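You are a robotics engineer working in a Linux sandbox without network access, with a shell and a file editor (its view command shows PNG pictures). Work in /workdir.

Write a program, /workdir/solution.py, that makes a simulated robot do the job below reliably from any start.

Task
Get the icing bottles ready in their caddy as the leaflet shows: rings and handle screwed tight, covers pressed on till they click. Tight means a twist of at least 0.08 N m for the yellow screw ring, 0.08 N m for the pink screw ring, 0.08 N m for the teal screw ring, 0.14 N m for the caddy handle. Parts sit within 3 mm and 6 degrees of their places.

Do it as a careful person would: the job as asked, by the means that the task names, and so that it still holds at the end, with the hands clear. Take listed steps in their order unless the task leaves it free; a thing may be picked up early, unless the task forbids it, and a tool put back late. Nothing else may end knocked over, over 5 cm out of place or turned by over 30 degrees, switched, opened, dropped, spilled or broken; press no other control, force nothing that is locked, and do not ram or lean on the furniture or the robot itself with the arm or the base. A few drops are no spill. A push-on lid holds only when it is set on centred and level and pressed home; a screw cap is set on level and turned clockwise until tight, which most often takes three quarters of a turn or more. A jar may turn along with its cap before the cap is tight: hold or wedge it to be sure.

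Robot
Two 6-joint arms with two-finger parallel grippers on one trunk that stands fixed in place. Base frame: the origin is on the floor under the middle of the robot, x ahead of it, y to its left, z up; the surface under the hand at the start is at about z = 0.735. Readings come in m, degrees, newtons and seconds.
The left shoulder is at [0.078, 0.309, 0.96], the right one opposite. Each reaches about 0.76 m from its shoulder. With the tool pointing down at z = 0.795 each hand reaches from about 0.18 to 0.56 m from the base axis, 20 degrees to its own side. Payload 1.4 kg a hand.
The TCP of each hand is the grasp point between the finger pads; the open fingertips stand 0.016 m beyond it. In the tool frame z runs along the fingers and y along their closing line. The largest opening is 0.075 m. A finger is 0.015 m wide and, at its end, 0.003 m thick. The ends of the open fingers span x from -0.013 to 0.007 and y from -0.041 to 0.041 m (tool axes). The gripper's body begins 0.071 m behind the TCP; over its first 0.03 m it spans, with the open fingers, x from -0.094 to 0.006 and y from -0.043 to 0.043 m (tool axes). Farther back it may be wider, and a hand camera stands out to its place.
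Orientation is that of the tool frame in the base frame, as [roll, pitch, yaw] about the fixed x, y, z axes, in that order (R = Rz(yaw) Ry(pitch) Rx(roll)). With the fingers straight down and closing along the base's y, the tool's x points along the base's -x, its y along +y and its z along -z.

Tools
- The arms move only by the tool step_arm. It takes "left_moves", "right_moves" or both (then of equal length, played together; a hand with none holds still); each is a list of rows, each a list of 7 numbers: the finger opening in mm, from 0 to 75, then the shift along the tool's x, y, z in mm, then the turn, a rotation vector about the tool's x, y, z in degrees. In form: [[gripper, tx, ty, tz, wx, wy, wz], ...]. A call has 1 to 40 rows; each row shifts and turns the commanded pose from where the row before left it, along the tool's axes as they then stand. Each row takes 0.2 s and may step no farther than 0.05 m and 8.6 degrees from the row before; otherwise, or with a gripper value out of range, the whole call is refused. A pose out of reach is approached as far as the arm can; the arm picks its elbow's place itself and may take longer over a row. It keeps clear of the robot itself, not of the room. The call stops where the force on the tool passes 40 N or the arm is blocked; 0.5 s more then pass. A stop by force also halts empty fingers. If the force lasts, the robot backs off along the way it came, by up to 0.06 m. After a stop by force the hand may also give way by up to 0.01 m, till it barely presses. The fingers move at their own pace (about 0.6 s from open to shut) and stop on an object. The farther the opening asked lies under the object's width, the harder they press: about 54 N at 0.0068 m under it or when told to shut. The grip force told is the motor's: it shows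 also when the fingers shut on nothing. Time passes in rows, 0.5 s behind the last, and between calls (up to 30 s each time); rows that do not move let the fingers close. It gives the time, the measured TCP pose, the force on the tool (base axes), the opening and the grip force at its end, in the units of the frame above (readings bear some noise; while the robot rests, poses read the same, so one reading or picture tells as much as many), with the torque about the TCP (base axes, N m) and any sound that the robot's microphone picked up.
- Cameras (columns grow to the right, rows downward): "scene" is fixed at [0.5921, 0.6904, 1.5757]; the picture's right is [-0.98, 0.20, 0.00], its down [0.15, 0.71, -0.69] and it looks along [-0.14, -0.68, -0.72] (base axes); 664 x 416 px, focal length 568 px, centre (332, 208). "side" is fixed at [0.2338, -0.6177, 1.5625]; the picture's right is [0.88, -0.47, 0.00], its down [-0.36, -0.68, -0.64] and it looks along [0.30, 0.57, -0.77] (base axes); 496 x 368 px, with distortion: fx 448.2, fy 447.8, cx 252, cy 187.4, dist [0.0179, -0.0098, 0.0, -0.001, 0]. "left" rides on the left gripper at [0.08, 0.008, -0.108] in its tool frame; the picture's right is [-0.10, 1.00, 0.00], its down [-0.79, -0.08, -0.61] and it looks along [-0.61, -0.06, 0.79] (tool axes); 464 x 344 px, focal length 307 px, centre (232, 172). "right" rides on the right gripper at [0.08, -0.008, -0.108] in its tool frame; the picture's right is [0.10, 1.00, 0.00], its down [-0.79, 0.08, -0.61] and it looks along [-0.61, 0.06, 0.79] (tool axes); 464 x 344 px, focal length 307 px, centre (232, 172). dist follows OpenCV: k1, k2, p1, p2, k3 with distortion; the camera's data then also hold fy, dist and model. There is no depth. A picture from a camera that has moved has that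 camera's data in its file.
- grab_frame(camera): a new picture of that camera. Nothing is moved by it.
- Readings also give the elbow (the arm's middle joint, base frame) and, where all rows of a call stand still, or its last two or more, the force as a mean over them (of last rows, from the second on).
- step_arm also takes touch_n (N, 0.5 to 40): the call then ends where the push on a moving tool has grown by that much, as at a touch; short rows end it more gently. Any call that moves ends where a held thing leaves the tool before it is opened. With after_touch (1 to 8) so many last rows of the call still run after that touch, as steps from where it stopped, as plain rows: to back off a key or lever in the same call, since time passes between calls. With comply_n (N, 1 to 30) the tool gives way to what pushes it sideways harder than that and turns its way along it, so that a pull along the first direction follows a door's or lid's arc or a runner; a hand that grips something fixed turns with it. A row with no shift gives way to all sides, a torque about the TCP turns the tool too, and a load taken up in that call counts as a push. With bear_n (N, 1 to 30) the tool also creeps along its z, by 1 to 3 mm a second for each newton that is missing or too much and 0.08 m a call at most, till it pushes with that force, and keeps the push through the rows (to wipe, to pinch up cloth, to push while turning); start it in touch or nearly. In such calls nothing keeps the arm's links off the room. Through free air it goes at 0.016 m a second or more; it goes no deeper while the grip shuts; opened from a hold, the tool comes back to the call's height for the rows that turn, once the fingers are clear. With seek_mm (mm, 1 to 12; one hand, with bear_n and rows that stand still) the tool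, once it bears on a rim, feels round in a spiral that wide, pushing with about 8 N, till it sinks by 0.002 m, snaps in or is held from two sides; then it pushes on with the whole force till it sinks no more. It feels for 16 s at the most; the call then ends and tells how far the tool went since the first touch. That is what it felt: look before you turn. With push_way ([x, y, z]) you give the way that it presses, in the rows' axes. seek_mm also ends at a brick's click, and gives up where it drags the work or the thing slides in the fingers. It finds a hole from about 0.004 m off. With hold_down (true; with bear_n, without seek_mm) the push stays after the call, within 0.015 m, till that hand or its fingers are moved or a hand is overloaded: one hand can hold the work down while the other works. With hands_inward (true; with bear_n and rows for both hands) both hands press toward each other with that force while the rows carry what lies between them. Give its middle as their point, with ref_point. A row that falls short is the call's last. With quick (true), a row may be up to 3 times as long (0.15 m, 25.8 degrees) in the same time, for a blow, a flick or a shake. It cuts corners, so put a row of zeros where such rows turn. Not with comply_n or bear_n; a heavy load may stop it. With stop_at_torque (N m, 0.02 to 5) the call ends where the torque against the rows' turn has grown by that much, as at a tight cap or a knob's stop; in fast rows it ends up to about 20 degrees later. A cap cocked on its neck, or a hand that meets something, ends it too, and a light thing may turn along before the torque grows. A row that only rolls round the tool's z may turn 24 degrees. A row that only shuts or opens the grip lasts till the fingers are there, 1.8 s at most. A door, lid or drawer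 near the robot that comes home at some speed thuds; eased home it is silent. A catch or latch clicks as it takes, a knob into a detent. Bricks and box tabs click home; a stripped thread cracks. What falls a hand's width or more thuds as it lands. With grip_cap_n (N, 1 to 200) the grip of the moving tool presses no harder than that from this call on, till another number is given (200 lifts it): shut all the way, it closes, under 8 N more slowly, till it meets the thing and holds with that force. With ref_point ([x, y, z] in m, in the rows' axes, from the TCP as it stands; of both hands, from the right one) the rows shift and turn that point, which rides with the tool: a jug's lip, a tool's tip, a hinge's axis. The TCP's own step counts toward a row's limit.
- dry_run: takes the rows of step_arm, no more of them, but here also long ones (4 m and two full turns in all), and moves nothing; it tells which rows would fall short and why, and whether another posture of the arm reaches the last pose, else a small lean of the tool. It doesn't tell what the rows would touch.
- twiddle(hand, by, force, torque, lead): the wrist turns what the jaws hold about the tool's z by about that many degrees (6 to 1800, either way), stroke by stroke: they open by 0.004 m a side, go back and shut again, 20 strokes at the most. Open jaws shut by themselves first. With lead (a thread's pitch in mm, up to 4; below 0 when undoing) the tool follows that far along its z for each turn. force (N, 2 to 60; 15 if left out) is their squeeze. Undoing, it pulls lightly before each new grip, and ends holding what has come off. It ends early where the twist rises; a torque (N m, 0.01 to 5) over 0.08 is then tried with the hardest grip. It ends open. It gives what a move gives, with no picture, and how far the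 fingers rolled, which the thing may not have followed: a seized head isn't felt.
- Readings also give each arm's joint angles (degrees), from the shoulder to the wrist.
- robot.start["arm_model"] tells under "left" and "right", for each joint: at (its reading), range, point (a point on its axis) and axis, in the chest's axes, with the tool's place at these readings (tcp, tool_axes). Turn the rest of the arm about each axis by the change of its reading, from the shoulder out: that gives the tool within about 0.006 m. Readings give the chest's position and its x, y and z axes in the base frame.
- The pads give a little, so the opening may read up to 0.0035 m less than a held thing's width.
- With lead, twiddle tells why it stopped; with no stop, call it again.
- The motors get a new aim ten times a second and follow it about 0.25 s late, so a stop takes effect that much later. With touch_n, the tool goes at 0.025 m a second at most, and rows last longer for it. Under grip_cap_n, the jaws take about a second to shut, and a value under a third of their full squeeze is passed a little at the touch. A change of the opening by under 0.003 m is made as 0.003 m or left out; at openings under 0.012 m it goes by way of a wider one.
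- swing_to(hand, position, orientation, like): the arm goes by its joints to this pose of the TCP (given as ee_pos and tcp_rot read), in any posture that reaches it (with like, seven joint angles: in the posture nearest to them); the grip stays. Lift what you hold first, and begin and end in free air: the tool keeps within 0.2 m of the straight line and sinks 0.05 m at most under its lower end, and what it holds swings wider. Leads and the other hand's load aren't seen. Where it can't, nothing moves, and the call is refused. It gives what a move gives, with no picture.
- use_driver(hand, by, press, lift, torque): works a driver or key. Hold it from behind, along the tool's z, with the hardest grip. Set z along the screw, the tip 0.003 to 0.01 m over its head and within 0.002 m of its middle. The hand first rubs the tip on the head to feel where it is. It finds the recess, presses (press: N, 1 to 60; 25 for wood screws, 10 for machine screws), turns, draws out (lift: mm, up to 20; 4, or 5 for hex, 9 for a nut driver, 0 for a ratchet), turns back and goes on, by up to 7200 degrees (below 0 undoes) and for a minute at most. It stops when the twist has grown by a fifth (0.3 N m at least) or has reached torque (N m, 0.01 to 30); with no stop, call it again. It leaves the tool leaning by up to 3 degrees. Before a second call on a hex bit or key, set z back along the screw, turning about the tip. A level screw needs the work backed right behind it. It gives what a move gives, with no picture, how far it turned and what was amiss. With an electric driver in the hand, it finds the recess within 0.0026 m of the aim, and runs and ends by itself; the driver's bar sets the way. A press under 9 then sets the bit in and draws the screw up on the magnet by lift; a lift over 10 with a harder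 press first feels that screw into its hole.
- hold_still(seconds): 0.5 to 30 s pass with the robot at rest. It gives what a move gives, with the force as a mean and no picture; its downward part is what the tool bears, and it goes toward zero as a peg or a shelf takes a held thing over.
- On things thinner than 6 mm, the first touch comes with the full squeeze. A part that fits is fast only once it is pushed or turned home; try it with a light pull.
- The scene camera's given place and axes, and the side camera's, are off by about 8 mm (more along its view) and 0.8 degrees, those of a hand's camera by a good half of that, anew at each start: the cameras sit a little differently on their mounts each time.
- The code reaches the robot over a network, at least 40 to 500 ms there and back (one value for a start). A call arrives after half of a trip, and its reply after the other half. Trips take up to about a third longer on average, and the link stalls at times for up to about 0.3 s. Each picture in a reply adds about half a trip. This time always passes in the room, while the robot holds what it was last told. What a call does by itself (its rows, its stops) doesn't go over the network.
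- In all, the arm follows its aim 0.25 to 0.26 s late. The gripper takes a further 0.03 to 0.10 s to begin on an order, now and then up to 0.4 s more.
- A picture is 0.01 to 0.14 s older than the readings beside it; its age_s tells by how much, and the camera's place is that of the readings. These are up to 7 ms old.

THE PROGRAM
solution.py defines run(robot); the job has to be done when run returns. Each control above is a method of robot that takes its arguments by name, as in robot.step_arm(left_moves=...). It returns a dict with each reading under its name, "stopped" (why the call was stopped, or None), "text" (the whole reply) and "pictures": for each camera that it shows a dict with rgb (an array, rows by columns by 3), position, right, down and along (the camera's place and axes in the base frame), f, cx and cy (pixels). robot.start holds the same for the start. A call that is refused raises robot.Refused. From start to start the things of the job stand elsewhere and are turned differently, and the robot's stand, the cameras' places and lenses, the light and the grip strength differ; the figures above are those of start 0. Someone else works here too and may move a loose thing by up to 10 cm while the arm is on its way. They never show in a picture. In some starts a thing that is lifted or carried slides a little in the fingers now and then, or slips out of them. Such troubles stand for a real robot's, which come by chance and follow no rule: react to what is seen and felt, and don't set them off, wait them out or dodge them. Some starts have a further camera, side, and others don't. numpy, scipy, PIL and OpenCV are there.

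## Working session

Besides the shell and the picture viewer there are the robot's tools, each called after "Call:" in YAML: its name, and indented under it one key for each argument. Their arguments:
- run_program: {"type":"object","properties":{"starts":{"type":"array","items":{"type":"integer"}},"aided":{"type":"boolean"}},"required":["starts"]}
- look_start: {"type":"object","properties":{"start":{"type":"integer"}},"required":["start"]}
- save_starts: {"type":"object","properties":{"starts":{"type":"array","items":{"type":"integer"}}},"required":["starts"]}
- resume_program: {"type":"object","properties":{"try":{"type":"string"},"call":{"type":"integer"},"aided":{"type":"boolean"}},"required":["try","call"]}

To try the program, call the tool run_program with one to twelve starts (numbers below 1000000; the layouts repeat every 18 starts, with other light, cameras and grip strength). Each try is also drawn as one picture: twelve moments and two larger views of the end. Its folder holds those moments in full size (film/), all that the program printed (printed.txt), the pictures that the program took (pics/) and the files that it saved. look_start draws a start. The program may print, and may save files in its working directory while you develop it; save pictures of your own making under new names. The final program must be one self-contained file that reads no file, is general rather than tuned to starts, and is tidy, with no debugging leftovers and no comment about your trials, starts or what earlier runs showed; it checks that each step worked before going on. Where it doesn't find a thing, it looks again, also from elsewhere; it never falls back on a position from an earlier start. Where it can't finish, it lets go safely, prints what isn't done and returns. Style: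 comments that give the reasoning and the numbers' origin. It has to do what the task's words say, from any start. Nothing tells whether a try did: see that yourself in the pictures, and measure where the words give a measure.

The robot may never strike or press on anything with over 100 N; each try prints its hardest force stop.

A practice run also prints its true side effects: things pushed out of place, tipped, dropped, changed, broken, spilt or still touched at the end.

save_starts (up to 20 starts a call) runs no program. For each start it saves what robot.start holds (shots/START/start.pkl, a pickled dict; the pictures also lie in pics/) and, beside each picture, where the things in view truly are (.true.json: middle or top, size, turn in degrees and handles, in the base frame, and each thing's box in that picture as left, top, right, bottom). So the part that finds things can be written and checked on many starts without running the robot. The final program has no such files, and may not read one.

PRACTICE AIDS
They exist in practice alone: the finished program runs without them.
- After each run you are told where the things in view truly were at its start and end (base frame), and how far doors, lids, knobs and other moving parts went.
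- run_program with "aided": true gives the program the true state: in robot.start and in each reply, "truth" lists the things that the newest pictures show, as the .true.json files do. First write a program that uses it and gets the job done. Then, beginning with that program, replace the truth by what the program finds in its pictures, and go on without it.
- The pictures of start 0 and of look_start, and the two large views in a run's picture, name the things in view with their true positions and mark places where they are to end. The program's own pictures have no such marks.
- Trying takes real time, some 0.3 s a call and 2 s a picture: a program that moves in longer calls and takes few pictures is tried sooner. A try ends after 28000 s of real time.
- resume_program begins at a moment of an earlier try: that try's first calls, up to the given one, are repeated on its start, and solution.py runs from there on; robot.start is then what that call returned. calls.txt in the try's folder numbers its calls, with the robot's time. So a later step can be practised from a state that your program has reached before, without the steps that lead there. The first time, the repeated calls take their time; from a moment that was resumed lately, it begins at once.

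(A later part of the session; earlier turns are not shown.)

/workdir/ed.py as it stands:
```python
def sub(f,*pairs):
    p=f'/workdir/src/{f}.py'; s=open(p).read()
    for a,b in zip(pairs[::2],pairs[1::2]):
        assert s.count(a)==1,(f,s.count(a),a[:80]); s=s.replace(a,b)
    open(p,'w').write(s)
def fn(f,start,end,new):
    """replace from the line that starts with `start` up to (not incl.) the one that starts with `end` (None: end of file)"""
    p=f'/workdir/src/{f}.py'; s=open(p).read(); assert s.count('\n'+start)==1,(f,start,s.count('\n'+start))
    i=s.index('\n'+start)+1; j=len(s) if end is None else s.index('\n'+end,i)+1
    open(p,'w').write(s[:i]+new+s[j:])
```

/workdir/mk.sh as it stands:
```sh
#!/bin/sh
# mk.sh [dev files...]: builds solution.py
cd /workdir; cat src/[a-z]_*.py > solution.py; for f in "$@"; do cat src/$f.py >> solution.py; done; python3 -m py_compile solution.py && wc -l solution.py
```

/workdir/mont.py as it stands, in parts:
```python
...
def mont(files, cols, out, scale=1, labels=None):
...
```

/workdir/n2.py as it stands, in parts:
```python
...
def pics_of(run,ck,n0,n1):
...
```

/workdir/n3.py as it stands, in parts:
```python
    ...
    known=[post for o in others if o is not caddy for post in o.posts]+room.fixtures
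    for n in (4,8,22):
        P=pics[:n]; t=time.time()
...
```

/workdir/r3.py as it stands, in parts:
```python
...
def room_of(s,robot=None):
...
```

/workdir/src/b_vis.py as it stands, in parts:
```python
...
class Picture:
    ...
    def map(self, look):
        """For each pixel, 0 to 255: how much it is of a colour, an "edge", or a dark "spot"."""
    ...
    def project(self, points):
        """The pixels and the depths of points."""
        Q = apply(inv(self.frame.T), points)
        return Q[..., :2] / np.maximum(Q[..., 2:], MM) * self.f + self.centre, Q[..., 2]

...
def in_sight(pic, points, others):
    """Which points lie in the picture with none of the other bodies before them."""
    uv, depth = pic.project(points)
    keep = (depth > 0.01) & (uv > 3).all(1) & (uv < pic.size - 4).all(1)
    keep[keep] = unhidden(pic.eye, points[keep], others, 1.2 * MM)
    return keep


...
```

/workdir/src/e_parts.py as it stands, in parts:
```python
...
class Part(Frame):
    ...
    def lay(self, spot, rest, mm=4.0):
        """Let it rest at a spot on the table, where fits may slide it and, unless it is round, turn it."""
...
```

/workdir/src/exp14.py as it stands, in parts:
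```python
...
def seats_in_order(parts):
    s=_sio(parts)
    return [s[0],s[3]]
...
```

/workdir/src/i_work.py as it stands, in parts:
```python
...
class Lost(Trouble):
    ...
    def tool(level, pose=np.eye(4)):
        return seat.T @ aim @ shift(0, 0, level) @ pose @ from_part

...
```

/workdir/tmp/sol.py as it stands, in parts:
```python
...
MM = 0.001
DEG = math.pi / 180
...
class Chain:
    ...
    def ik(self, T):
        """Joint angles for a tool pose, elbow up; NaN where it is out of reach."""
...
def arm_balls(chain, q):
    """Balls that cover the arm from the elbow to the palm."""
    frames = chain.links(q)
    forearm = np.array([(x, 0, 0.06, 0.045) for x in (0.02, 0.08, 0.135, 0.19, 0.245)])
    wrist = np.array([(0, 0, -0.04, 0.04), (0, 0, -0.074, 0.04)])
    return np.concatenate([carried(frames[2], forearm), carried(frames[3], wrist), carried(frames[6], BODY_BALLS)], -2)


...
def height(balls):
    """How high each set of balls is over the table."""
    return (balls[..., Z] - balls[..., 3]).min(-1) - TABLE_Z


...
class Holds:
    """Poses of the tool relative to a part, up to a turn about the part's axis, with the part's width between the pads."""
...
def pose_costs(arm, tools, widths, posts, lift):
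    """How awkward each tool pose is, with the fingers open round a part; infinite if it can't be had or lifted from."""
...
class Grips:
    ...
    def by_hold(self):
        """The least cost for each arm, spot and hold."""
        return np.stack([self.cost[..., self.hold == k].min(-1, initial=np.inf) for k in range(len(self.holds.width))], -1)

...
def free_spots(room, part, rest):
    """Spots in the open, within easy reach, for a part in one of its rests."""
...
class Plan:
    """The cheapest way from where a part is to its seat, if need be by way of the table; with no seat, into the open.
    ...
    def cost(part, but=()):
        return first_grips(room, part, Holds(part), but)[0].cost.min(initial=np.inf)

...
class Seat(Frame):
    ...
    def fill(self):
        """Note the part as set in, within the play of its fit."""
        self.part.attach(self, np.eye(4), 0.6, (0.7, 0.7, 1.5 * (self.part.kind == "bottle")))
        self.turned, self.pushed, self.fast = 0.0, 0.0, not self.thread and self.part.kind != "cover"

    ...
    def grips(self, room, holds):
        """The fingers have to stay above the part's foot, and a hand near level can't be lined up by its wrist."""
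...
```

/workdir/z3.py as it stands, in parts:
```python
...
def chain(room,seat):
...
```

```bash
cd /workdir && sed -n 330,539p src/i_work.py && cat src/j_job.py
```

```text
    for _ in range(10):
        plan = Plan(room, seat.part, seat)
        if not plan.arm.load:
            pick_up(room, seat.part, plan)
        elif plan.rest is None:
            return plan
        else:
            put_down(room, plan.arm, plan)
    raise Trouble(f"the {seat.part.name} could not be turned into a fitting grip")


# ---------------------------------------------------------------- setting a part into its seat

# Where to aim (mm, ahead and to the left of the hand) on each try, in case the pictures are off in the same way each time.
AIMS = [(0, 0), (0, 0), (-1.5, 0), (1.5, 0), (0, 1.5), (0, -1.5)]


def lead_in(room, arm, seat, planned, heading):
    """The tilted pose relative to the upright one, and the slide toward the wall, in the direction that suits the arm."""
    if seat.part.kind not in LEAD_IN:
        return np.eye(4), np.eye(4)
    leads, slides = seat.leads(planned)
    widths, posts = np.full(len(leads), arm.width), room.posts([seat.part] + seat.stack)
    as_held, as_planned = (pose_costs(arm, seat.T @ shift(0, 0, seat.rim) @ leads @ hold, widths, posts, 0.015)
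                           for hold in (inv(arm.in_hand), planned))
    # On meeting something a leaning hand gives way forward, which helps a slide that goes forward too.
    forward = (turn(Z, -heading) @ slides)[:, X, 3] * (seat.part.kind != "bottle")
    best = (np.minimum(as_held, as_planned + 10) - 300 * forward).argmin()
    say('  lead', best, as_held, as_planned)
    return leads[best], slides[best]


def hover(room, arm, seat, entry, views):
    """Set the held part just above the entry pose, as seen from several sides, unless it has slid in by itself."""
    for last in (False, False, False, True):
        support = look_at_seat(room, arm, seat, views)
        # This is the last chance to see that the nozzle is still there.
        if seat.part.kind == "ring" and support[seat.stack[-1]] < NOZZLE_SEEN:
            inspect(room, seat.stack[-1].parent, arm)
        off = step_of(inv(entry.T) @ arm.load.T)
        say('  over', off / U6)
        if last or seat.entered or norm(off[:2]) < 3 * MM and 3 * MM < off[Z] < 12 * MM and norm(off[3:]) < 1.5 * DEG:
            return
        arm.go(shift(0, 0, 7 * MM) @ entry.T @ inv(arm.in_hand), 0.3, learn=True)


def enter(room, arm, seat, aim, lead, slide, views):
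    """Lower the part from where it hovers. Returns whether it got past the rim and down."""
    part, from_part = arm.load, inv(arm.in_hand)

    def tool(level, pose=np.eye(4)):
        return seat.T @ aim @ shift(0, 0, level) @ pose @ from_part

    outside = not seat.entered
    if outside and seat.depth > seat.rim:
        # The nozzle's cone leads the way.
        arm.go(tool(seat.rim + 6 * MM), 0.15, learn=True)
    elif outside and part.kind != "bottle":
        foot = arm.in_hand[:3, 3]
        arm.line_up(tool(seat.rim - MM, lead), foot, 0.5 * MM)
        arm.drop(tool(seat.rim - 3 * MM, lead), foot)
        say('  dropped', step_of(inv(seat.T @ shift(0, 0, seat.rim) @ lead) @ part.T) / U6, arm.force, tstr(arm.robot, part, True))
    if outside and part.kind in LEAD_IN:
        if part.kind == "bottle":
            arm.go([tool(seat.rim + 2 * MM, lead), tool(seat.rim - 4 * MM, lead)], 0.1)
        arm.go([tool(seat.rim - 5 * MM, slide @ slide @ lead), tool(max(seat.rim - 11 * MM, -MM), slide)], 0.15)
        say('  slid', step_of(inv(seat.T) @ part.T) / U6, arm.force, tstr(arm.robot, part, True))
        if (part.T - seat.T)[Z, 3] > seat.rim - 1.5 * MM:
            return False
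    arm.go(tool(-2 * MM), 0.1)
    arm.press(3)
    say('  entered', step_of(inv(seat.T) @ part.T) / U6, arm.force, tstr(arm.robot, part, True))
    loosen(arm)
    look_at_seat(room, arm, seat, views)
    off = step_of(inv(seat.T) @ part.T)
    say('  seen', off / U6)
    # A part that has missed stands on the rim, or on the tip of the nozzle, far higher than these limits.
    return off[Z] < {"ring": 6 * MM, "cover": 6 * MM}.get(part.kind, seat.rim * 0.55) and norm(off[:2]) < 7 * MM


def insert(room, seat, plan):
    """Carry the held part to its seat and set it in. The fingers stay shut."""
    arm, part = plan.arm, seat.part
    seat.local = seat.local @ turn(Z, bearing((inv(seat.T) @ plan.then)[:3, X]))
    planned, meant = inv(seat.T) @ plan.tool, seat.T
    heading = bearing(planned[:3, Y]) - math.pi / 2
    lead, slide = lead_in(room, arm, seat, planned, heading)
    entry = Frame(shift(0, 0, seat.depth) @ lead, seat)
    path = np.vstack([above(arm, plan.tool, seat.depth + 0.06)[::2], above(arm, entry.T @ inv(arm.in_hand), 0.018)])
    room.make_way(arm, path)
    room.travel(arm, path[-1])
    arm.set_fingers(0, grip_cap_n=SQUEEZE[part.kind][1])
    # What has to show is the part's foot and what it goes on. For what the nozzle's cone guides, one view mostly does.
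    points = np.vstack([apply(seat.T, UP * seat.depth), apply(part.T, UP * np.array([[2], [8], [16]]) * MM)])
    for attempt, (ahead, left) in enumerate(np.multiply(AIMS, MM)):
        views = lookouts(room, arm, seat, points, path, 1 if seat.depth > seat.rim and not attempt else 2)
        hover(room, arm, seat, entry, views)
        if enter(room, arm, seat, turn(Z, heading) @ shift(ahead, left) @ turn(Z, -heading), lead, slide, views):
            arm.load = None
            return seat.fill()
        say('  NO ENTRY')
        arm.partner.bad_goals += list(views)
        short = (part.T - entry.T)[Z, 3]
        rise(arm, 0.008 - short)
        loosen(arm)
        # If the part never got down to the rim the posture is at fault, and if the caddy gives way the hand is pushing
        # on something. Aiming anew helps with neither.
        if short > 5 * MM or is_shaky(arm) or norm((seat.T - meant)[:2, 3]) > 6 * MM:
            break
    raise Trouble(f"the {part.name} did not go in")


# ---------------------------------------------------------------- screwing and pressing

# With this squeeze (N) the pads slip at about 0.3 N m: over twice what is asked, and under the 0.4 N m that turns the caddy.
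TWIST_SQUEEZE = {"ring": 15, "handle": 22}
# A running thread reads as up to 0.12 N m, one at its end as 0.2 to 0.4, or as less while the pads creep.
RUNNING, TIGHT = 0.125, 0.16
# A thread goes from running to the pads' slip within about 30 degrees, so two such bits take it all the way.
BIT = 20 * DEG
# A cover clicks at 20 to 25 N.
PRESSES = (22, 26, 30, 34)


def regrip(room, seat):
    """Put open fingers round a part in its seat, where the hand can turn it farthest with ease. Returns arm, hold and angle."""
    part = seat.part
    along, width, pad = GRIPS[part.kind][0]
    headings, options = np.arange(180, -180, -5) * DEG, []
    posts, grip_point = room.posts([part] + seat.stack), apply(part.T, UP * along * MM)
    for arm in room.arms:
        for lean in np.arange(0, 61, 5) * DEG:
            tools = shift(*grip_point) @ leaning(headings, lean) @ shift(*np.multiply(pad, -MM))
            cost = pose_costs(arm, tools, np.full(len(tools), width * MM), posts, 0.02)
            for steps in (6, 10, 14, 18, 24, 30) if seat.thread else (1,):
                worst = np.lib.stride_tricks.sliding_window_view(cost, steps + 1).max(1)
                options.append((worst.min() + 30 / steps, arm, tools[worst.argmin()], steps * 5 * DEG))
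    cost, arm, tool, angle = min(options, key=lambda option: option[0])
    say('  regrip', arm.hand, 'lean %.0f angle %.0f cost %.1f' % (np.arccos(-tool[Z, Z]) / DEG, angle / DEG, cost))
    if np.isinf(cost):
        raise Trouble(f"no way was found to grip the {part.name} in its place")
    room.make_way(arm, arm.chain.ik(about(part, np.linspace(0, angle, 8)) @ tool))
    return arm, reach_for(room, arm, part, tool, width * MM, seat.stack), angle


def grip_in_seat(arm, seat, squeeze):
    """Grip a part to make it fast. If what is met is thinner, and the part was never turned, then it isn't there."""
    width = GRIPS[seat.part.kind][0][1] * MM
    if grip(arm, width, squeeze):
        return
    if arm.width < width - 5 * MM and not seat.turned:
        seat.vacate(seat.part.T)
        raise Lost(seat.part)
    raise Trouble(f"the {seat.part.name} was not gripped in its place")


def stroke(arm, seat, angle):
    """Turn the gripped part by an angle, or until it is tight. Near the thread's end it goes in short bits.

    It counts as tight once the hand has gone on for two such bits against a hard twist. Pads that slip creep off
    the part, so the stroke ends when they begin to.
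    """
    part, start, done, creeping = seat.part, arm.T, 0.0, False
    while done < angle - DEG and not seat.fast and not creeping:
        bit = min(angle - done, BIT if seat.pushed else max(BIT, seat.thread - 2 * BIT - seat.turned))
        turns = about(part, np.linspace(done, done + bit, 2 + int(bit / (5 * DEG)))[1:])
        goals = shift(0, 0, (arm.T - start)[Z, 3]) @ turns @ start
        if not arm.go(goals, 0.8, bear=2):
            raise Trouble(f"turning the {part.name} was stopped: {arm.stopped}")
        done, seat.turned = done + bit, seat.turned + bit
        part.local = part.prior = shift(*part.local[:2, 3], -seat.travel * min(1, seat.turned / seat.thread))
        # The twist shows in the wrist's torque, and in how far the soft wrist trails: 0.15 N m a degree.
        trail = step_of(arm.T @ inv(goals[-1]))[5]
        twist = (arm.reply[arm.hand + "_wrist_torque"][Z] + 0.15 * trail / DEG) / 2
        say('   turn %.0f trail %.1f M %.2f twist %.2f' % (seat.turned / DEG, trail / DEG, arm.reply[arm.hand + "_wrist_torque"][Z], twist), (goals[-1] - arm.T)[:3, 3] / MM, tstr(arm.robot, part, True), tstr(arm.robot, seat.parent, True)[-17:], arm.reply.get('heard') or '')
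        creeping = (seat.pushed or twist > RUNNING) and norm((goals[-1] - arm.T)[:2, 3]) > 2.7 * MM
        seat.pushed = seat.pushed + min(bit, BIT) if twist > TIGHT or creeping else seat.pushed * (twist > RUNNING)
        seat.fast = seat.pushed > 1.7 * BIT
    arm.drive([arm.q])
    return done


def screw(room, seat):
    """Turn a part stroke by stroke, gripping it anew each time, until it is tight. Returns the arm that did it."""
    part = seat.part
    arm, hold, angle = regrip(room, seat)
    give_up = max(seat.turned, seat.thread) + 400 * DEG
    while not seat.fast:
        if seat.turned > give_up:
            raise Trouble(f"the {part.name} did not come tight")
        grip_in_seat(arm, seat, TWIST_SQUEEZE[part.kind])
        done = stroke(arm, seat, angle)
        open_fingers(arm)
        if not seat.fast:
            arm.go(about(part, np.linspace(done, 0, 16)[1:]) @ part.T @ hold, 1.0, learn=True)
    return arm


def press_home(arm, seat, forces):
    """Press the cover down, harder each time, until it clicks. That is done by friction, so it needs the hardest grip."""
    start = arm.T
    for force in forces:
        arm.press(force)
        say('   press', force, (arm.T - start)[:3, 3] / MM, step_of(arm.T @ inv(start))[3:] / DEG, tstr(arm.robot, seat.part, True), arm.reply.get('heard'), arm.reply['stopped'])
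        seat.fast = any(word in str(arm.reply.get("heard")) for word in ("snap", "click"))
        if seat.fast or arm.stopped:
            break
        arm.go(shift(0, 0, (arm.T - start)[Z, 3]) @ start, 0.1)


# ---------------------------------------------------------------- the job

def mount(room, seat):
    """Put one part into its seat and make it fast, going on from however far that has got."""
    part, arm = seat.part, None
    if not seat.filled:
        plan = fetch(room, seat)
        arm = plan.arm
        insert(room, seat, plan)
        if seat.thread:
            room.make_way(arm, arm.joints_for(about(part, np.linspace(0, FIRST_STROKE, 4)) @ arm.T))
            stroke(arm, seat, FIRST_STROKE)
        elif not seat.fast and grip(arm, GRIPS["cover"][0][1] * MM, HARDEST):
            # The carrying grip may lean, and then slides under the harder presses.
            press_home(arm, seat, PRESSES[:2])
        open_fingers(arm)
        withdraw(arm, [part] + seat.stack)
    if not seat.fast:
        if seat.thread:
            arm = screw(room, seat)
        else:
            arm = regrip(room, seat)[0]
            grip_in_seat(arm, seat, HARDEST)
            press_home(arm, seat, PRESSES)
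            open_fingers(arm)
        withdraw(arm, [part] + seat.stack)
    if not seat.fast:
        raise Trouble(f"the {part.name} did not click")
    inspect(room, seat, arm)
    seat.done = True


def check_hands(room):
    """Feel whether each hand still has its part. One that hasn't lets go and is lifted clear. Returns the parts dropped."""
    dropped = []
    for arm in room.arms:
        if arm.load:
            arm.set_fingers(0)
            if arm.width < arm.load_width - 5 * MM:
                part, arm.load = arm.load, None
                dropped.append(part.lay(shift(*part.middle[:2], TABLE_Z), 0))
        if not arm.load:
            if arm.opening == 0 and arm.width > 3 * MM:
                open_fingers(arm)
            fingers = carried(arm.T, finger_balls(arm.width))
            withdraw(arm, [part for part in room.parts if gap_to_posts(fingers, part.posts) < 0.02])
    return dropped


def locate(room, seats, part):
    """Find a part that has gone missing. One that was last at or over its seat may well be in it."""
    room.doubts = []
    for seat in seats:
        if seat.part is part and norm((part.T - seat.T)[:2, 3]) < 0.03:
            if not seat.filled:
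                seat.fill()
            try:
                return inspect(room, seat)
            except Lost as lost:
                part = lost.part
    find_again(room, part)


def recover(room, seats, trouble):
    """After a trouble: shun the postures that it came in, and find what has gone missing."""
    for arm in room.arms:
        if arm.goal is not None:
            arm.bad_goals.append(arm.goal)
        arm.goal = None
    lost = check_hands(room)
    if isinstance(trouble, Lost) and trouble.part not in lost:
        lost.append(trouble.part)
    for part in lost:
        locate(room, seats, part)


def to_do(seats):
    return [seat for seat in seats if not seat.done]


def persist(room, seats, seat):
    """Mount a part, trying anew after each trouble. An earlier one that has come out of its place is put back first."""
    trouble = None
    for arm in room.arms:
        arm.goal, arm.bad_goals, arm.balks = None, [], 0
    for _ in range(10):
        try:
            if trouble:
                print(f"Trying again, as {trouble}.")
                recover(room, seats, trouble)
            while not seat.done:
                make_room(room, to_do(seats))
                mount(room, to_do(seats)[0])
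            return
        except Trouble as new_trouble:
            trouble = new_trouble
            say('TROUBLE', trouble, [a.stopped for a in room.arms], tstr(room.arms[0].robot, seat.part, True))
    raise trouble


def stand_down(room):
    """Set down what is still held, and take both hands clear of the work."""
    for arm in room.arms:
        for _ in range(3):
            try:
                check_hands(room)
                if arm.load:
                    put_down(room, arm, Plan(room, arm.load))
                room.travel(arm, room.home(arm))
                break
            except Trouble as trouble:
                print(f"While taking the {arm.hand} hand away: {trouble}.")
        if arm.load:
            print(f"The {arm.load.name} could not be set down, so the {arm.hand} hand still holds it.")


def run(robot):
    room, seats = Room(robot), []
    try:
        missing = survey(room)
        if missing:
            raise Trouble("not found: " + ", ".join(missing))
        seats = seats_in_order(room.parts)
        for seat in seats:
            say_step(room, seats, seat)
            persist(room, seats, seat)
        print("Done: every part is in its place, screwed tight or clicked on.")
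    except Exception as error:
        # Whatever ended the job, the hands still have to let go and get clear.
        say(_tb.format_exc())
        print(f"Not done: {', '.join(seat.part.name for seat in to_do(seats)) or 'any of the job'}; {error}.")
    stand_down(room)
```

```bash
cd /workdir && cat r3.py | head -40 && cat > w10.py <<'EOF'
from r3 import *
import sys
room=room_of(sys.argv[1])
seats=seats_in_order(room.parts)
for s in seats[:3]: s.fill()
seat=seats[3]; p=seat.part
G=pose_costs.__globals__
B0=G['BODY_BALLS'].copy()
def setballs(new):
    B=B0.copy()
    if new:
        k=(np.abs(B[:,0]+0.084)<1e-6)&(np.abs(B[:,2]+0.071)<1e-6); B[k,0]=-0.087; B[k,2]=-0.067
    G['BODY_BALLS']=B
print('caddy',room.parts[0].middle)
spots=free_spots(room,p,1)
rng=np.random.default_rng(0)
for k in rng.choice(len(spots),4):
    p.lay(spots[k],1); out=''
    for new in (0,1):
        setballs(new); t=time.time()
        try:
            P=Plan(room,p,seat); q=P.arm.chain.ik(P.tool)
            out+=' | %.1f lean %.0f xz %.2f shaky %s rest %s low %.1f %.0fs'%(P.cost,np.arccos(-P.tool[2,2])/DEG,P.tool[2,0],P.shaky,P.rest,height(arm_balls(P.arm.chain,q))/MM,time.time()-t)
        except Trouble: out+=' | FAIL'
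    print(np.round(p.middle,2),out,flush=True)
EOF
./mk.sh spy go >/dev/null; (timeout 150 python3 w10.py 302 > tmp/o1.txt 2>&1 &) ; timeout 150 python3 w10.py 305 > tmp/o2.txt 2>&1; sleep 3; cat tmp/o1.txt tmp/o2.txt
```

```text
from r2 import *
import time
def room_of(s,robot=None):
    fs=sorted(glob.glob(f'/workdir/runs/*_start{s}/ck00_*'))
    if fs: room=undump(fs[-1],robot)
    else:
        room,pics=undump(f'/workdir/runs/011_start{s}/survey.pkl',robot); room.doubts=[]; map_table(room,pics); room.margin=0.025
    room.parts=[Part(p.kind,p.colour).lay(p.parent.local,p.rest) for p in room.parts]
    for a,b in zip(room.arms,room.arms[::-1]): a.partner=b; a.by_tips=False; a.goal=None; a.bad_goals=[]; a.balks=0; a.sure=True
    room.moved=[]
    return room
def virtual(room):
    out=[]
    for seat in seats_in_order(room.parts):
        p=seat.part; s=p.kind[:2]+':'; t=time.time()
        try:
            for k in range(4):
                P=Plan(room,p,seat); a=P.arm; lean=lambda T:np.arccos(-T[2,2])/DEG
                if k==0: s+='%.1f '%P.cost
                s+='%s%.0f'%(a.hand[0],lean(P.tool))+('w%.0f'%(P.width/MM) if p.kind in('handle',) or P.width>0.03 and p.kind=='cover' else ''); a.load=p; a.by_tips=P.shaky; s+="!"*bool(P.shaky); a.width=P.width; p.attach(Frame(shift(*PADS),Frame(P.tool)),inv(P.tool@shift(*PADS))@p.T)
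                P=Plan(room,p,seat); a.load=None; s+='>%.0f'%lean(P.tool)
                if P.rest is None: break
                s+='s%d '%P.rest; p.lay(P.then@inv(RESTS[p.kind][P.rest][0]),P.rest)
        except Trouble as e: s+='FAIL'
        for a in room.arms: a.load=None
        p.attach(seat,np.eye(4)); out.append(s+(' (%.0fs)'%(time.time()-t) if time.time()-t>15 else ''))
    return out
if __name__=='__main__':
  for s in sys.argv[1:]:
    print(s,' | '.join(virtual(room_of(s))[3:]),flush=True)
caddy [0.5 0.1 0.8]
[0.4 0.2 0.7]  | 11.4 lean 6 xz 0.11 shaky False rest 1 low 67.5 9s | FAIL
[0.3 0.1 0.7]  | 11.6 lean 14 xz -0.24 shaky False rest 1 low 75.8 9s | FAIL
[ 0.6 -0.3  0.7]  | 11.4 lean 14 xz -0.24 shaky False rest 1 low 75.8 9s | FAIL
[0.6 0.3 0.7]  | 11.8 lean 18 xz -0.31 shaky False rest 1 low 74.5 10s | FAIL
caddy [ 0.5 -0.1  0.8]
[ 0.6 -0.3  0.7]  | 11.7 lean 10 xz -0.18 shaky False rest 1 low 76.6 11s | FAIL
[ 0.3 -0.1  0.7]  | 8.2 lean 42 xz 0.67 shaky False rest None low 2.8 11s | FAIL
[ 0.3 -0.1  0.7]  | 11.2 lean 2 xz 0.04 shaky False rest 1 low 73.1 11s | FAIL
[0.3 0.1 0.7]  | 11.2 lean 6 xz 0.11 shaky False rest 1 low 67.5 11s | FAIL
```

```bash
cd /workdir && python3 - <<'EOF'
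import ed
ed.sub('h_plan','''        upright = (-holds.poses[:, Z, Z] > (-0.1 if self.part.kind == "handle" else 0.4)) & (np.abs(holds.poses[:, Z, Y]) < 0.2)
''','''        least = {"handle": -0.1, "nozzle": 0.3}.get(self.part.kind, 0.4)
        upright = (-holds.poses[:, Z, Z] > least) & (np.abs(holds.poses[:, Z, Y]) < 0.2)
''')
EOF
./mk.sh spy go >/dev/null; sed -i 's/for k in rng.choice(len(spots),4)/for k in rng.choice(len(spots),3)/; s/for new in (0,1)/for new in (1,)/' w10.py
cat >> w10.py <<'EOF'
H=Holds(p); g=seat.grips(room,H); c=g.by_hold()[:,0]
for k in np.nonzero(np.isfinite(c.min(0)))[0]:
    if -H.poses[k,2,2]<0.55: print('hold lean %.0f xz %.2f pad %.0f'%(np.arccos(-H.poses[k,2,2])/DEG,H.poses[k,2,0],H.cost[k]),np.round(c[:,k],1))
EOF
(timeout 150 python3 w10.py 302 > tmp/o1.txt 2>&1 &) ; timeout 150 python3 w10.py 305 > tmp/o2.txt 2>&1; sleep 3; cat tmp/o1.txt tmp/o2.txt
```

```text
caddy [0.5 0.1 0.8]
[0.4 0.2 0.7]  | 7.5 lean 6 xz 0.11 shaky False rest 1 low 63.2 9s
[0.3 0.1 0.7]  | 7.8 lean 14 xz -0.24 shaky False rest 1 low 75.8 9s
caddy [ 0.5 -0.1  0.8]
[ 0.6 -0.3  0.7]  | 7.8 lean 6 xz -0.11 shaky False rest 1 low 77.1 11s
[ 0.3 -0.1  0.7]  | 4.4 lean 34 xz 0.56 shaky False rest None low 10.7 0s
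[ 0.3 -0.1  0.7]  | 7.4 lean 2 xz 0.04 shaky False rest 1 low 69.6 10s
hold lean 60 xz -0.87 pad 0 [2.0 2.0]
hold lean 64 xz -0.90 pad 0 [2.3 2.2]
hold lean 68 xz -0.93 pad 0 [2.5 2.5]
hold lean 72 xz -0.95 pad 0 [2.8 2.8]
hold lean 60 xz -0.87 pad 2 [3.0 3.0]
hold lean 64 xz -0.90 pad 2 [3.3 3.2]
hold lean 68 xz -0.93 pad 2 [3.5 3.5]
hold lean 72 xz -0.95 pad 2 [3.8 3.8]
hold lean 60 xz -0.87 pad 14 [21.0 21.0]
hold lean 64 xz -0.90 pad 14 [21.2 21.2]
hold lean 68 xz -0.93 pad 14 [21.5 21.5]
hold lean 72 xz -0.95 pad 14 [21.8 21.8]
```

```bash
cd /workdir && grep -n "def map" -A45 src/b_vis.py | head -90; grep -n "def line_up" -A32 src/c_arm.py; grep -n "find\|DISPL\|TROUBLE" runs/034_start589/say.txt | head -12;  grep -n "find\|DISPL\|TROUBLE" runs/034_start593/say.txt | head -12; ls runs/034_start589 | head -20
```

```text
197:    def map(self, look):
198-        """For each pixel, 0 to 255: how much it is of a colour, an "edge", or a dark "spot"."""
199-        if look not in self.maps:
200-            rgb = self.rgb * self.gain
201-            shade = np.log(rgb.mean(2) + 25)
202-            if look == "edge":
203-                like = ramp(np.hypot(*np.gradient(cv2.GaussianBlur(shade, (0, 0), 1.0))), 0.015, 0.09)
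204-            elif look == "spot":
205-                like = ramp(cv2.morphologyEx(shade, cv2.MORPH_BLACKHAT, np.ones((11, 11))), 0.12, 0.36)
206-            else:
207-                like = likeness(tones(cv2.GaussianBlur(rgb, (0, 0), 0.6)), look)
208-            self.maps[look] = (255 * like).astype(np.uint8)
209-        return self.maps[look]
210-
211-    @property
212-    def eye(self):
213-        return self.frame.T[:3, 3]
214-
215-    def project(self, points):
216-        """The pixels and the depths of points."""
217-        Q = apply(inv(self.frame.T), points)
218-        return Q[..., :2] / np.maximum(Q[..., 2:], MM) * self.f + self.centre, Q[..., 2]
219-
220-    def ray(self, uv):
221-        xy = (np.asarray(uv, float) - self.centre) / self.f
222-        return np.concatenate([xy, np.ones(xy.shape[:-1] + (1,))], -1) @ self.frame.T[:3, :3].T
223-
224-    def on_level(self, uv, z):
225-        """Where the sight lines of pixels meet a level plane."""
226-        way = self.ray(uv)
227-        return self.eye + way * ((z - self.eye[Z]) / way[..., Z:])
228-
229-    def sample(self, uv):
230-        return pick(self.rgb, uv) * self.gain
231-
232-
233-def pick(image, uv):
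234-    """The image's values at any array of places. OpenCV takes them in rows of limited length."""
235-    flat = uv.reshape(-1, 2).astype(np.float32)
236-    rows = np.pad(flat, ((0, -len(flat) % 256 or 256), (0, 0))).reshape(-1, 256, 2)
237-    values = cv2.remap(image, rows, None, cv2.INTER_LINEAR, borderMode=cv2.BORDER_REPLICATE)
238-    return values.reshape((-1,) + image.shape[2:])[:len(flat)].reshape(uv.shape[:-1] + image.shape[2:]).astype(np.float32)
239-
240-
241-def hidden_by(piece, eyes, points, grow):
242-    """Which of the sight lines from the eyes to the points (in the piece's frame) pass through the piece."""
281:    def line_up(self, goal, point, tolerance):
282-        """Set the wrist so that lowering the shoulder alone will take a point on the tool to its goal.
283-
284-        The big joints move in jumps worth some millimetres. The wrist's land within 0.1 degree after a short run-up.
285-        """
286-        way = np.zeros(6)
287-        for _ in range(6):
288-            change = self.plan_drop(goal, point) * (np.arange(6) >= PITCH)
289-            lever = norm(self.chain.jacobian(self.q, apply(self.T, point))[:2].T)
290-            change *= np.abs(change) * np.maximum(lever, 0.04) > tolerance
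291-            if not change.any():
292-                return True
293-            way = np.where(way == 0, np.sign(change), way)
294-            back = np.where(change == 0, 0, way * np.minimum(way * change - DEG, 0))
295-            run_up = [back / 2, back, back] * bool(back.any())
296-            ease = [back + (change - back) * k for k in (0.04, 0.4, 0.75, 0.92, 1)]
297-            if not self.drive(self.q + np.array(run_up + ease), learn=True):
298-                break
299-        return False
300-
301-    def drop(self, goal, point, **options):
302-        """Lower the shoulder alone until the point is level with its goal."""
303-        change = self.plan_drop(goal, point) * (np.arange(6) == SHOULDER)
304-        return self.drive(paced(self.chain, self.q + np.array([0 * change, change]), 0.1), **options)
305-
306-    def settle(self):
307-        """Wait until the arm has stopped swinging."""
308-        for _ in range(4):
309-            before = self.T
310-            self.take_in(self.robot.hold_still(seconds=0.5), self.tool.local, (self.read, self.play))
311-            if norm((self.T - before)[:3, 3]) < 0.5 * MM:
312-                break
313-
46:  DISPLACED [-34.2 -17.3 136.6] y106 t106 foot -11
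47:TROUBLE the nozzle is not where it was [None, None] [-40.3 -30.1   8.9] y106 t106 foot -11
48:  find nozzle [('0.24', 1, array([357.1,  -6.4, 742.9])), ('0.21', 1, array([ 502.5, -293.7,  742.8])), ('0.04', 1, array([234.7, -23.0, 742.8])), ('0.03', 1, array([ 286.5, -160.8,  742.9]))] [-40.3 -30.1   8.9] y106 t106 foot -11
49:  find nozzle [('0.24', 1, array([357.2,  -6.3, 742.9])), ('0.24', 1, array([ 507.1, -296.6,  742.8])), ('0.23', 1, array([ 447.4, -487.1,  742.9])), ('0.15', 0, array([ 512.5, -321.3,  751.9]))] [-40.3 -30.1   8.9] y106 t106 foot -11
50:  find nozzle [('0.30', 1, array([ 386.1, -620.3,  742.8])), ('0.28', 1, array([409.7, 334.0, 742.8])), ('0.26', 1, array([ 505.5, -296.3,  742.8])), ('0.23', 1, array([643.0, 198.6, 742.8]))] [-40.3 -30.1   8.9] y106 t106 foot -11
51:TROUBLE the nozzle is not where it was [None, None] [-40.3 -30.1   8.9] y106 t106 foot -11
52:  find nozzle [('0.25', 1, array([ 504.7, -299.0,  742.8])), ('0.21', 1, array([355.7,  -5.3, 742.9])), ('0.13', 1, array([467.2, 380.4, 742.8])), ('0.04', 1, array([234.2, -21.8, 742.8]))] [-40.3 -30.1   8.9] y106 t106 foot -11
53:  find nozzle [('0.52', 0, array([360.1, -10.4, 751.8])), ('0.30', 1, array([ 444.8, -490.4,  742.9])), ('0.18', 1, array([ 506.9, -293.9,  742.9])), ('0.13', 1, array([467.2, 380.4, 742.8]))] [-40.3 -30.1   8.9] y106 t106 foot -11
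54:  find nozzle [('0.30', 1, array([ 385.8, -619.1,  742.9])), ('0.23', 1, array([ 505.9, -297.4,  742.9])), ('0.21', 1, array([ 442.0, -495.5,  742.8])), ('0.19', 1, array([358.2,  -8.1, 742.8]))] [-40.3 -30.1   8.9] y106 t106 foot -11
55:TROUBLE the nozzle is not where it was [None, None] [-40.3 -30.1   8.9] y106 t106 foot -11
56:  find nozzle [('0.26', 1, array([ 503.7, -298.8,  742.8])), ('0.18', 1, array([467.4, 378.7, 742.8])), ('0.05', 1, array([ 273.3, -165.8,  742.8])), ('0.04', 1, array([233.9, -23.2, 742.8]))] [-40.3 -30.1   8.9] y106 t106 foot -11
57:  find nozzle [('0.32', 1, array([ 443.9, -489.5,  742.9])), ('0.22', 1, array([657.6, 221.5, 742.8])), ('0.19', 0, array([ 512.4, -320.7,  751.9])), ('0.18', 1, array([ 505.8, -295.0,  742.9]))] [-40.3 -30.1   8.9] y106 t106 foot -11
46:  DISPLACED [ -3.0 -11.4 134.2] y-160 t106 foot -11
47:TROUBLE the nozzle is not where it was [None, None] [  6.8 -22.0   8.9] y-160 t106 foot -11
48:  find nozzle [('0.27', 1, array([ 456.9, -505.4,  742.9])), ('0.22', 1, array([507.9, -59.9, 772.9])), ('0.17', 1, array([ 378.4, -296.3,  742.8])), ('0.15', 1, array([ 522.4, -308.5,  742.9]))] [  6.8 -22.0   8.9] y-160 t106 foot -11
49:  find nozzle [('0.27', 1, array([ 453.1, -505.6,  742.9])), ('0.17', 1, array([ 507.4, -311.4,  742.8])), ('0.17', 1, array([ 378.4, -296.3,  742.8])), ('0.17', 1, array([500.9, -72.1, 772.9]))] [  6.8 -22.0   8.9] y-160 t106 foot -11
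50:  find nozzle [('0.26', 1, array([ 452.2, -507.8,  743.0])), ('0.25', 1, array([468.4,  -9.2, 772.9])), ('0.21', 1, array([ 388.1, -292.5,  742.8])), ('0.18', 1, array([499.6, -61.6, 772.8]))] [  6.8 -22.0   8.9] y-160 t106 foot -11
51:TROUBLE the nozzle is not where it was [None, None] [  6.8 -22.0   8.9] y-160 t106 foot -11
52:  find nozzle [('0.29', 1, array([ 454.7, -506.4,  742.9])), ('0.21', 1, array([514.1, -61.0, 772.9])), ('0.19', 1, array([ 385.4, -296.8,  742.9])), ('0.18', 1, array([ 523.3, -310.2,  742.8]))] [  6.8 -22.0   8.9] y-160 t106 foot -11
53:  find nozzle [('0.27', 1, array([ 455.0, -507.0,  742.9])), ('0.20', 1, array([511.1, -58.7, 772.9])), ('0.19', 1, array([ 385.4, -296.8,  742.9])), ('0.18', 1, array([ 523.3, -310.2,  742.8]))] [  6.8 -22.0   8.9] y-160 t106 foot -11
54:  find nozzle [('0.45', 0, array([ 383.3, -285.3,  751.9])), ('0.31', 0, array([486.8, -96.0, 781.8])), ('0.30', 1, array([ 455.9, -500.7,  742.8])), ('0.21', 1, array([ 461.9, -102.9,  772.8]))] [  6.8 -22.0   8.9] y-160 t106 foot -11
55:TROUBLE the nozzle is not where it was [None, None] [  6.8 -22.0   8.9] y-160 t106 foot -11
56:  find nozzle [('0.25', 1, array([ 446.0, -508.5,  742.9])), ('0.22', 1, array([511.3, -58.3, 772.9])), ('0.17', 1, array([ 385.3, -297.7,  742.8])), ('0.14', 1, array([ 522.0, -316.4,  742.8]))] [  6.8 -22.0   8.9] y-160 t106 foot -11
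57:  find nozzle [('0.27', 1, array([ 446.1, -508.8,  742.9])), ('0.21', 0, array([513.0, -70.8, 781.9])), ('0.17', 1, array([ 385.3, -297.7,  742.8])), ('0.16', 1, array([ 507.8, -310.2,  742.9]))] [  6.8 -22.0   8.9] y-160 t106 foot -11
calls.txt
ck00_120.pkl
ck01_162.pkl
film
film.png
fits
log.pkl
pics
printed.txt
say.txt
solution.py
```

```bash
cd /workdir && grep -n "def likeness" -B12 -A26 src/b_vis.py | head -70; grep -n "def in_sight" -A12 src/b_vis.py; grep -n "ENOUGH" src/*.py | head -3; cat > n5.py <<'EOF'
from n2 import *
ims=[]
for run in ('034_start589','034_start593'):
    room,pics=pics_of(run,1,175,330); k=0
    for pic in pics:
        for t in pic.truth:
            if t['name']=='piping nozzle' and t['tilt']>90 and t['centre'][2]<0.745 and k<10:
                uv,d=pic.project(np.array(t['centre'])); 
                if not in_sight(pic,np.array([t['centre']]),pic.hiders)[0]: continue
                w=0.06*307/d; M=np.array([[1,0,-(uv[0]-w)],[0,1,-(uv[1]-w)]])*70/w
                f=lambda im:cv2.warpAffine(im,M,(140,140),flags=cv2.INTER_CUBIC)[::-1,::-1]
                ims.append(np.vstack([f(pic.rgb),np.dstack([f(pic.map('grey')),f(pic.map('spot')),f(pic.map('table'))//3])])); k+=1
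    ims+=[np.zeros((280,140,3),'uint8')]*(10-k)
mont(ims,10,'tmp/m.png')
EOF
timeout 200 python3 n5.py
```

```text
158-
159-def ramp(value, low, high):
160-    """0 up to low, 1 from high on, rising evenly between."""
161-    return np.clip((value - low) / (high - low), 0, 1)
162-
163-
164-def tones(rgb):
165-    """The four measures of COLOURS. The 8 that is added keeps the grain of dark pixels from counting as a hue."""
166-    red, green, blue = np.moveaxis(np.log(rgb + 8), -1, 0)
167-    return red - green, green - blue, red - 1.71 * green + 0.71 * blue, np.maximum(np.maximum(red, green), blue)
168-
169-
170:def likeness(tone, look):
171-    """0 to 1: how well tones lie within a colour's ranges, whose borders are blurred by about the pixels' noise."""
172-    like = 1.0
173-    for value, (low, high), soft in zip(tone, COLOURS[look], (0.03, 0.03, 0.02, 0.12)):
174-        like = like * ramp(np.minimum(value - low, high - value), -soft, soft)
175-    return like
176-
177-
178-def white_balance(pictures):
179-    """The gains that give the table, the commonest bright orange in the pictures, its known hue."""
180-    rgb = np.vstack([pic.rgb[::4, ::4].reshape(-1, 3) for pic in pictures]).astype(np.float32)
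181-    a, b, _, bright = tones(rgb)
182-    wood = (np.abs(a - 0.18) < 0.13) & (np.abs(b - 0.35) < 0.14) & (bright > 5.05) & (rgb.max(1) < 250)
183-    gain = TABLE_COLOUR / np.median(rgb[wood], 0) if wood.sum() > 500 else np.ones(3)
184-    return gain / gain.mean()
185-
186-
187-class Picture:
188-    """A picture and the frame of the camera that took it. hiders are the bodies that ride before that camera."""
189-
190-    def __init__(self, data, frame, hiders=(), gain=(1, 1, 1)):
191-        self.frame, self.hiders, self.gain, self.maps = frame, list(hiders), np.float32(gain), {}
192-        self.f = data["f"]
193-        self.centre = np.array([data["cx"], data["cy"]]) - 0.5
194-        self.rgb = cv2.GaussianBlur(np.asarray(data["rgb"], np.uint8), (0, 0), 0.6)
195-        self.size = np.array(self.rgb.shape[1::-1])
196-
269:def in_sight(pic, points, others):
270-    """Which points lie in the picture with none of the other bodies before them."""
271-    uv, depth = pic.project(points)
272-    keep = (depth > 0.01) & (uv > 3).all(1) & (uv < pic.size - 4).all(1)
273-    keep[keep] = unhidden(pic.eye, points[keep], others, 1.2 * MM)
274-    return keep
275-
276-
277-def outline(pic, body, others=(), spacing=2.0):
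278-    """Visible outline points of a body in its own frame, their outward normals in the picture, their piece numbers."""
279-    T = body.T
280-    eye = apply(inv(T), pic.eye)
281-    P, N, K = [np.zeros((0, 3))], [np.zeros((0, 2))], [np.zeros(0, int)]
src/g_survey.py:9:ENOUGH = {"caddy": 0.3, "bottle": 0.2, "brush": 0.17, "handle": 0.25, "ring": 0.33, "cover": 0.33, "nozzle": 0.3}
src/g_survey.py:93:    return caddy if score > ENOUGH["caddy"] else None
src/g_survey.py:168:        if scores[count - 1] < 1.25 * max(ENOUGH[kind], scores[count]):
```

View /workdir/tmp/m.png

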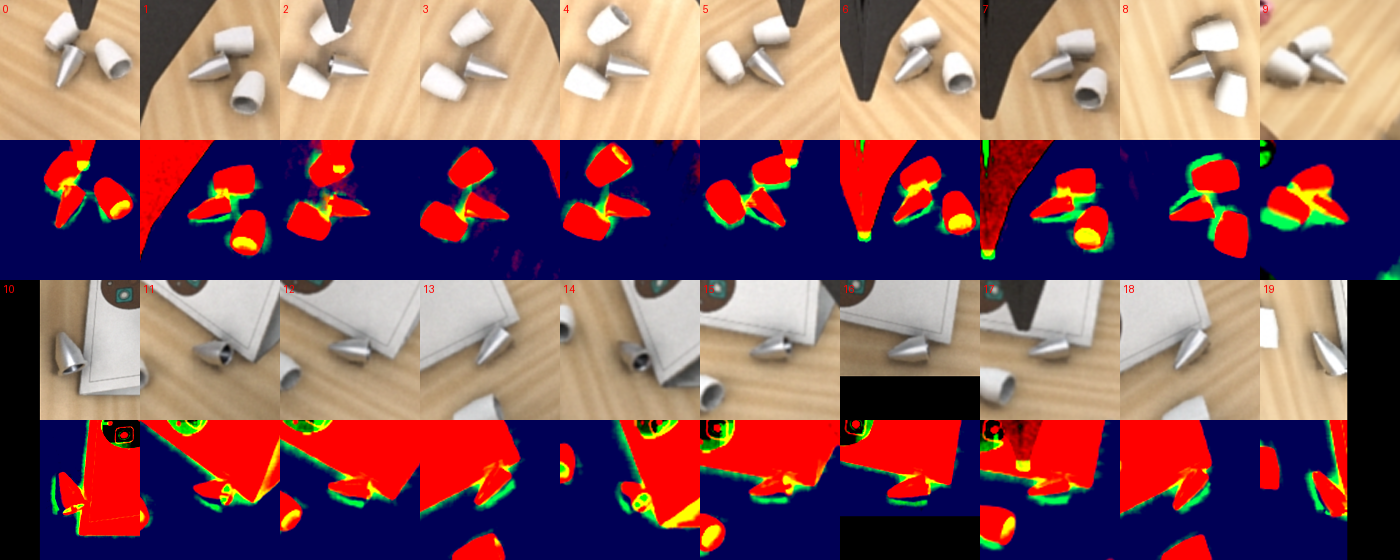

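```bash
cd /workdir && python3 - <<'EOF'
import ed
ed.sub('f_find','''    mask = cv2.morphologyEx((pic.map(look) > 128).astype(np.uint8), cv2.MORPH_CLOSE, np.ones((3, 3)))
    _, _, stats, centres = cv2.connectedComponentsWithStats(mask)
''','''    masks = [cv2.morphologyEx((pic.map(look) > 128).astype(np.uint8), cv2.MORPH_CLOSE, np.ones((3, 3)))]
    if part.kind == "nozzle" and rest:
        # It rolls until it meets something, often of the same grey. So patches are also cut at shadows and at narrow necks.
        masks.append(cv2.erode(masks[0] * (pic.map("spot") < 128), np.ones((3, 3))))
    stats, centres = (np.vstack(rows) for rows in zip(*(cv2.connectedComponentsWithStats(mask)[2:] for mask in masks)))
''')
EOF
./mk.sh spy go >/dev/null; sed -i "s/for run,ck,n0,n1 in \[.*\]:/for run,ck,n0,n1 in [('034_start589',1,175,260),('034_start593',1,175,260),('033_start582',1,175,250),('033_start585',1,178,250)]:/; s/for n in (4,8,22)/for n in (4,8)/" n3.py
(timeout 200 python3 n3.py 0 > tmp/o1.txt 2>&1 &) ; timeout 200 python3 n3.py 1 > tmp/o2.txt 2>&1; sleep 4; cat tmp/o1.txt tmp/o2.txt
```

```text
589 4 TRUE ['0.39 r1 err 4.7 az -174'] FALSE ['0.21 r1 z773 gap 30', '0.05 r1 z743 gap 50', '0.05 r1 z743 gap 50', '0.04 r1 z743 gap 50'] 2s
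589 8 TRUE ['0.47 r1 err 1.8 az -170'] FALSE ['0.21 r1 z773 gap 30', '0.15 r0 z752 gap 14', '0.09 r1 z743 gap 50', '0.08 r1 z743 gap 50'] 7s
582 4 TRUE ['0.52 r1 err 1.5 az -165'] FALSE ['0.25 r1 z773 gap 21', '0.00 r0 z752 gap 50', '0.00 r0 z752 gap 50', '0.00 r1 z743 gap 50'] 3s
582 8 TRUE ['0.46 r1 err 1.3 az -173', '0.12 r0 err 19.5 az 0'] FALSE ['0.25 r1 z773 gap 23', '0.12 r0 z752 gap 17', '0.08 r1 z743 gap 6', '0.07 r1 z743 gap 15'] 6s
593 4 TRUE ['0.18 r1 err 5.9 az 17'] FALSE ['0.22 r1 z773 gap 23', '0.18 r1 z773 gap 23', '0.16 r1 z743 gap 1', '0.10 r1 z743 gap 9'] 3s
593 8 TRUE ['0.19 r1 err 6.0 az 16'] FALSE ['0.20 r1 z773 gap 20', '0.16 r1 z773 gap 25', '0.16 r1 z743 gap 1', '0.03 r1 z743 gap 50'] 5s
585 4 TRUE ['0.51 r1 err 0.3 az 133'] FALSE ['0.24 r0 z782 gap 50', '0.24 r1 z773 gap 50', '0.22 r1 z773 gap 50', '0.18 r1 z773 gap 20'] 5s
585 8 TRUE ['0.47 r1 err 3.4 az 131'] FALSE ['0.29 r1 z743 gap 50', '0.24 r0 z782 gap 50', '0.24 r1 z773 gap 50', '0.22 r1 z773 gap 50'] 11s
```

```bash
cd /workdir && ./mk.sh spy exp14 go && sed -i 's/time_s.\]>900/time_s'"'"']>700/' src/exp14.py && ./mk.sh spy exp14 go && grep -n "exp time" -B1 solution.py
```

```text
2705 solution.py
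2705 solution.py
2677-def recover(room,seats,trouble):
2678:    if room.arms[0].robot.last['time_s']>700: raise RuntimeError('exp time out')
```

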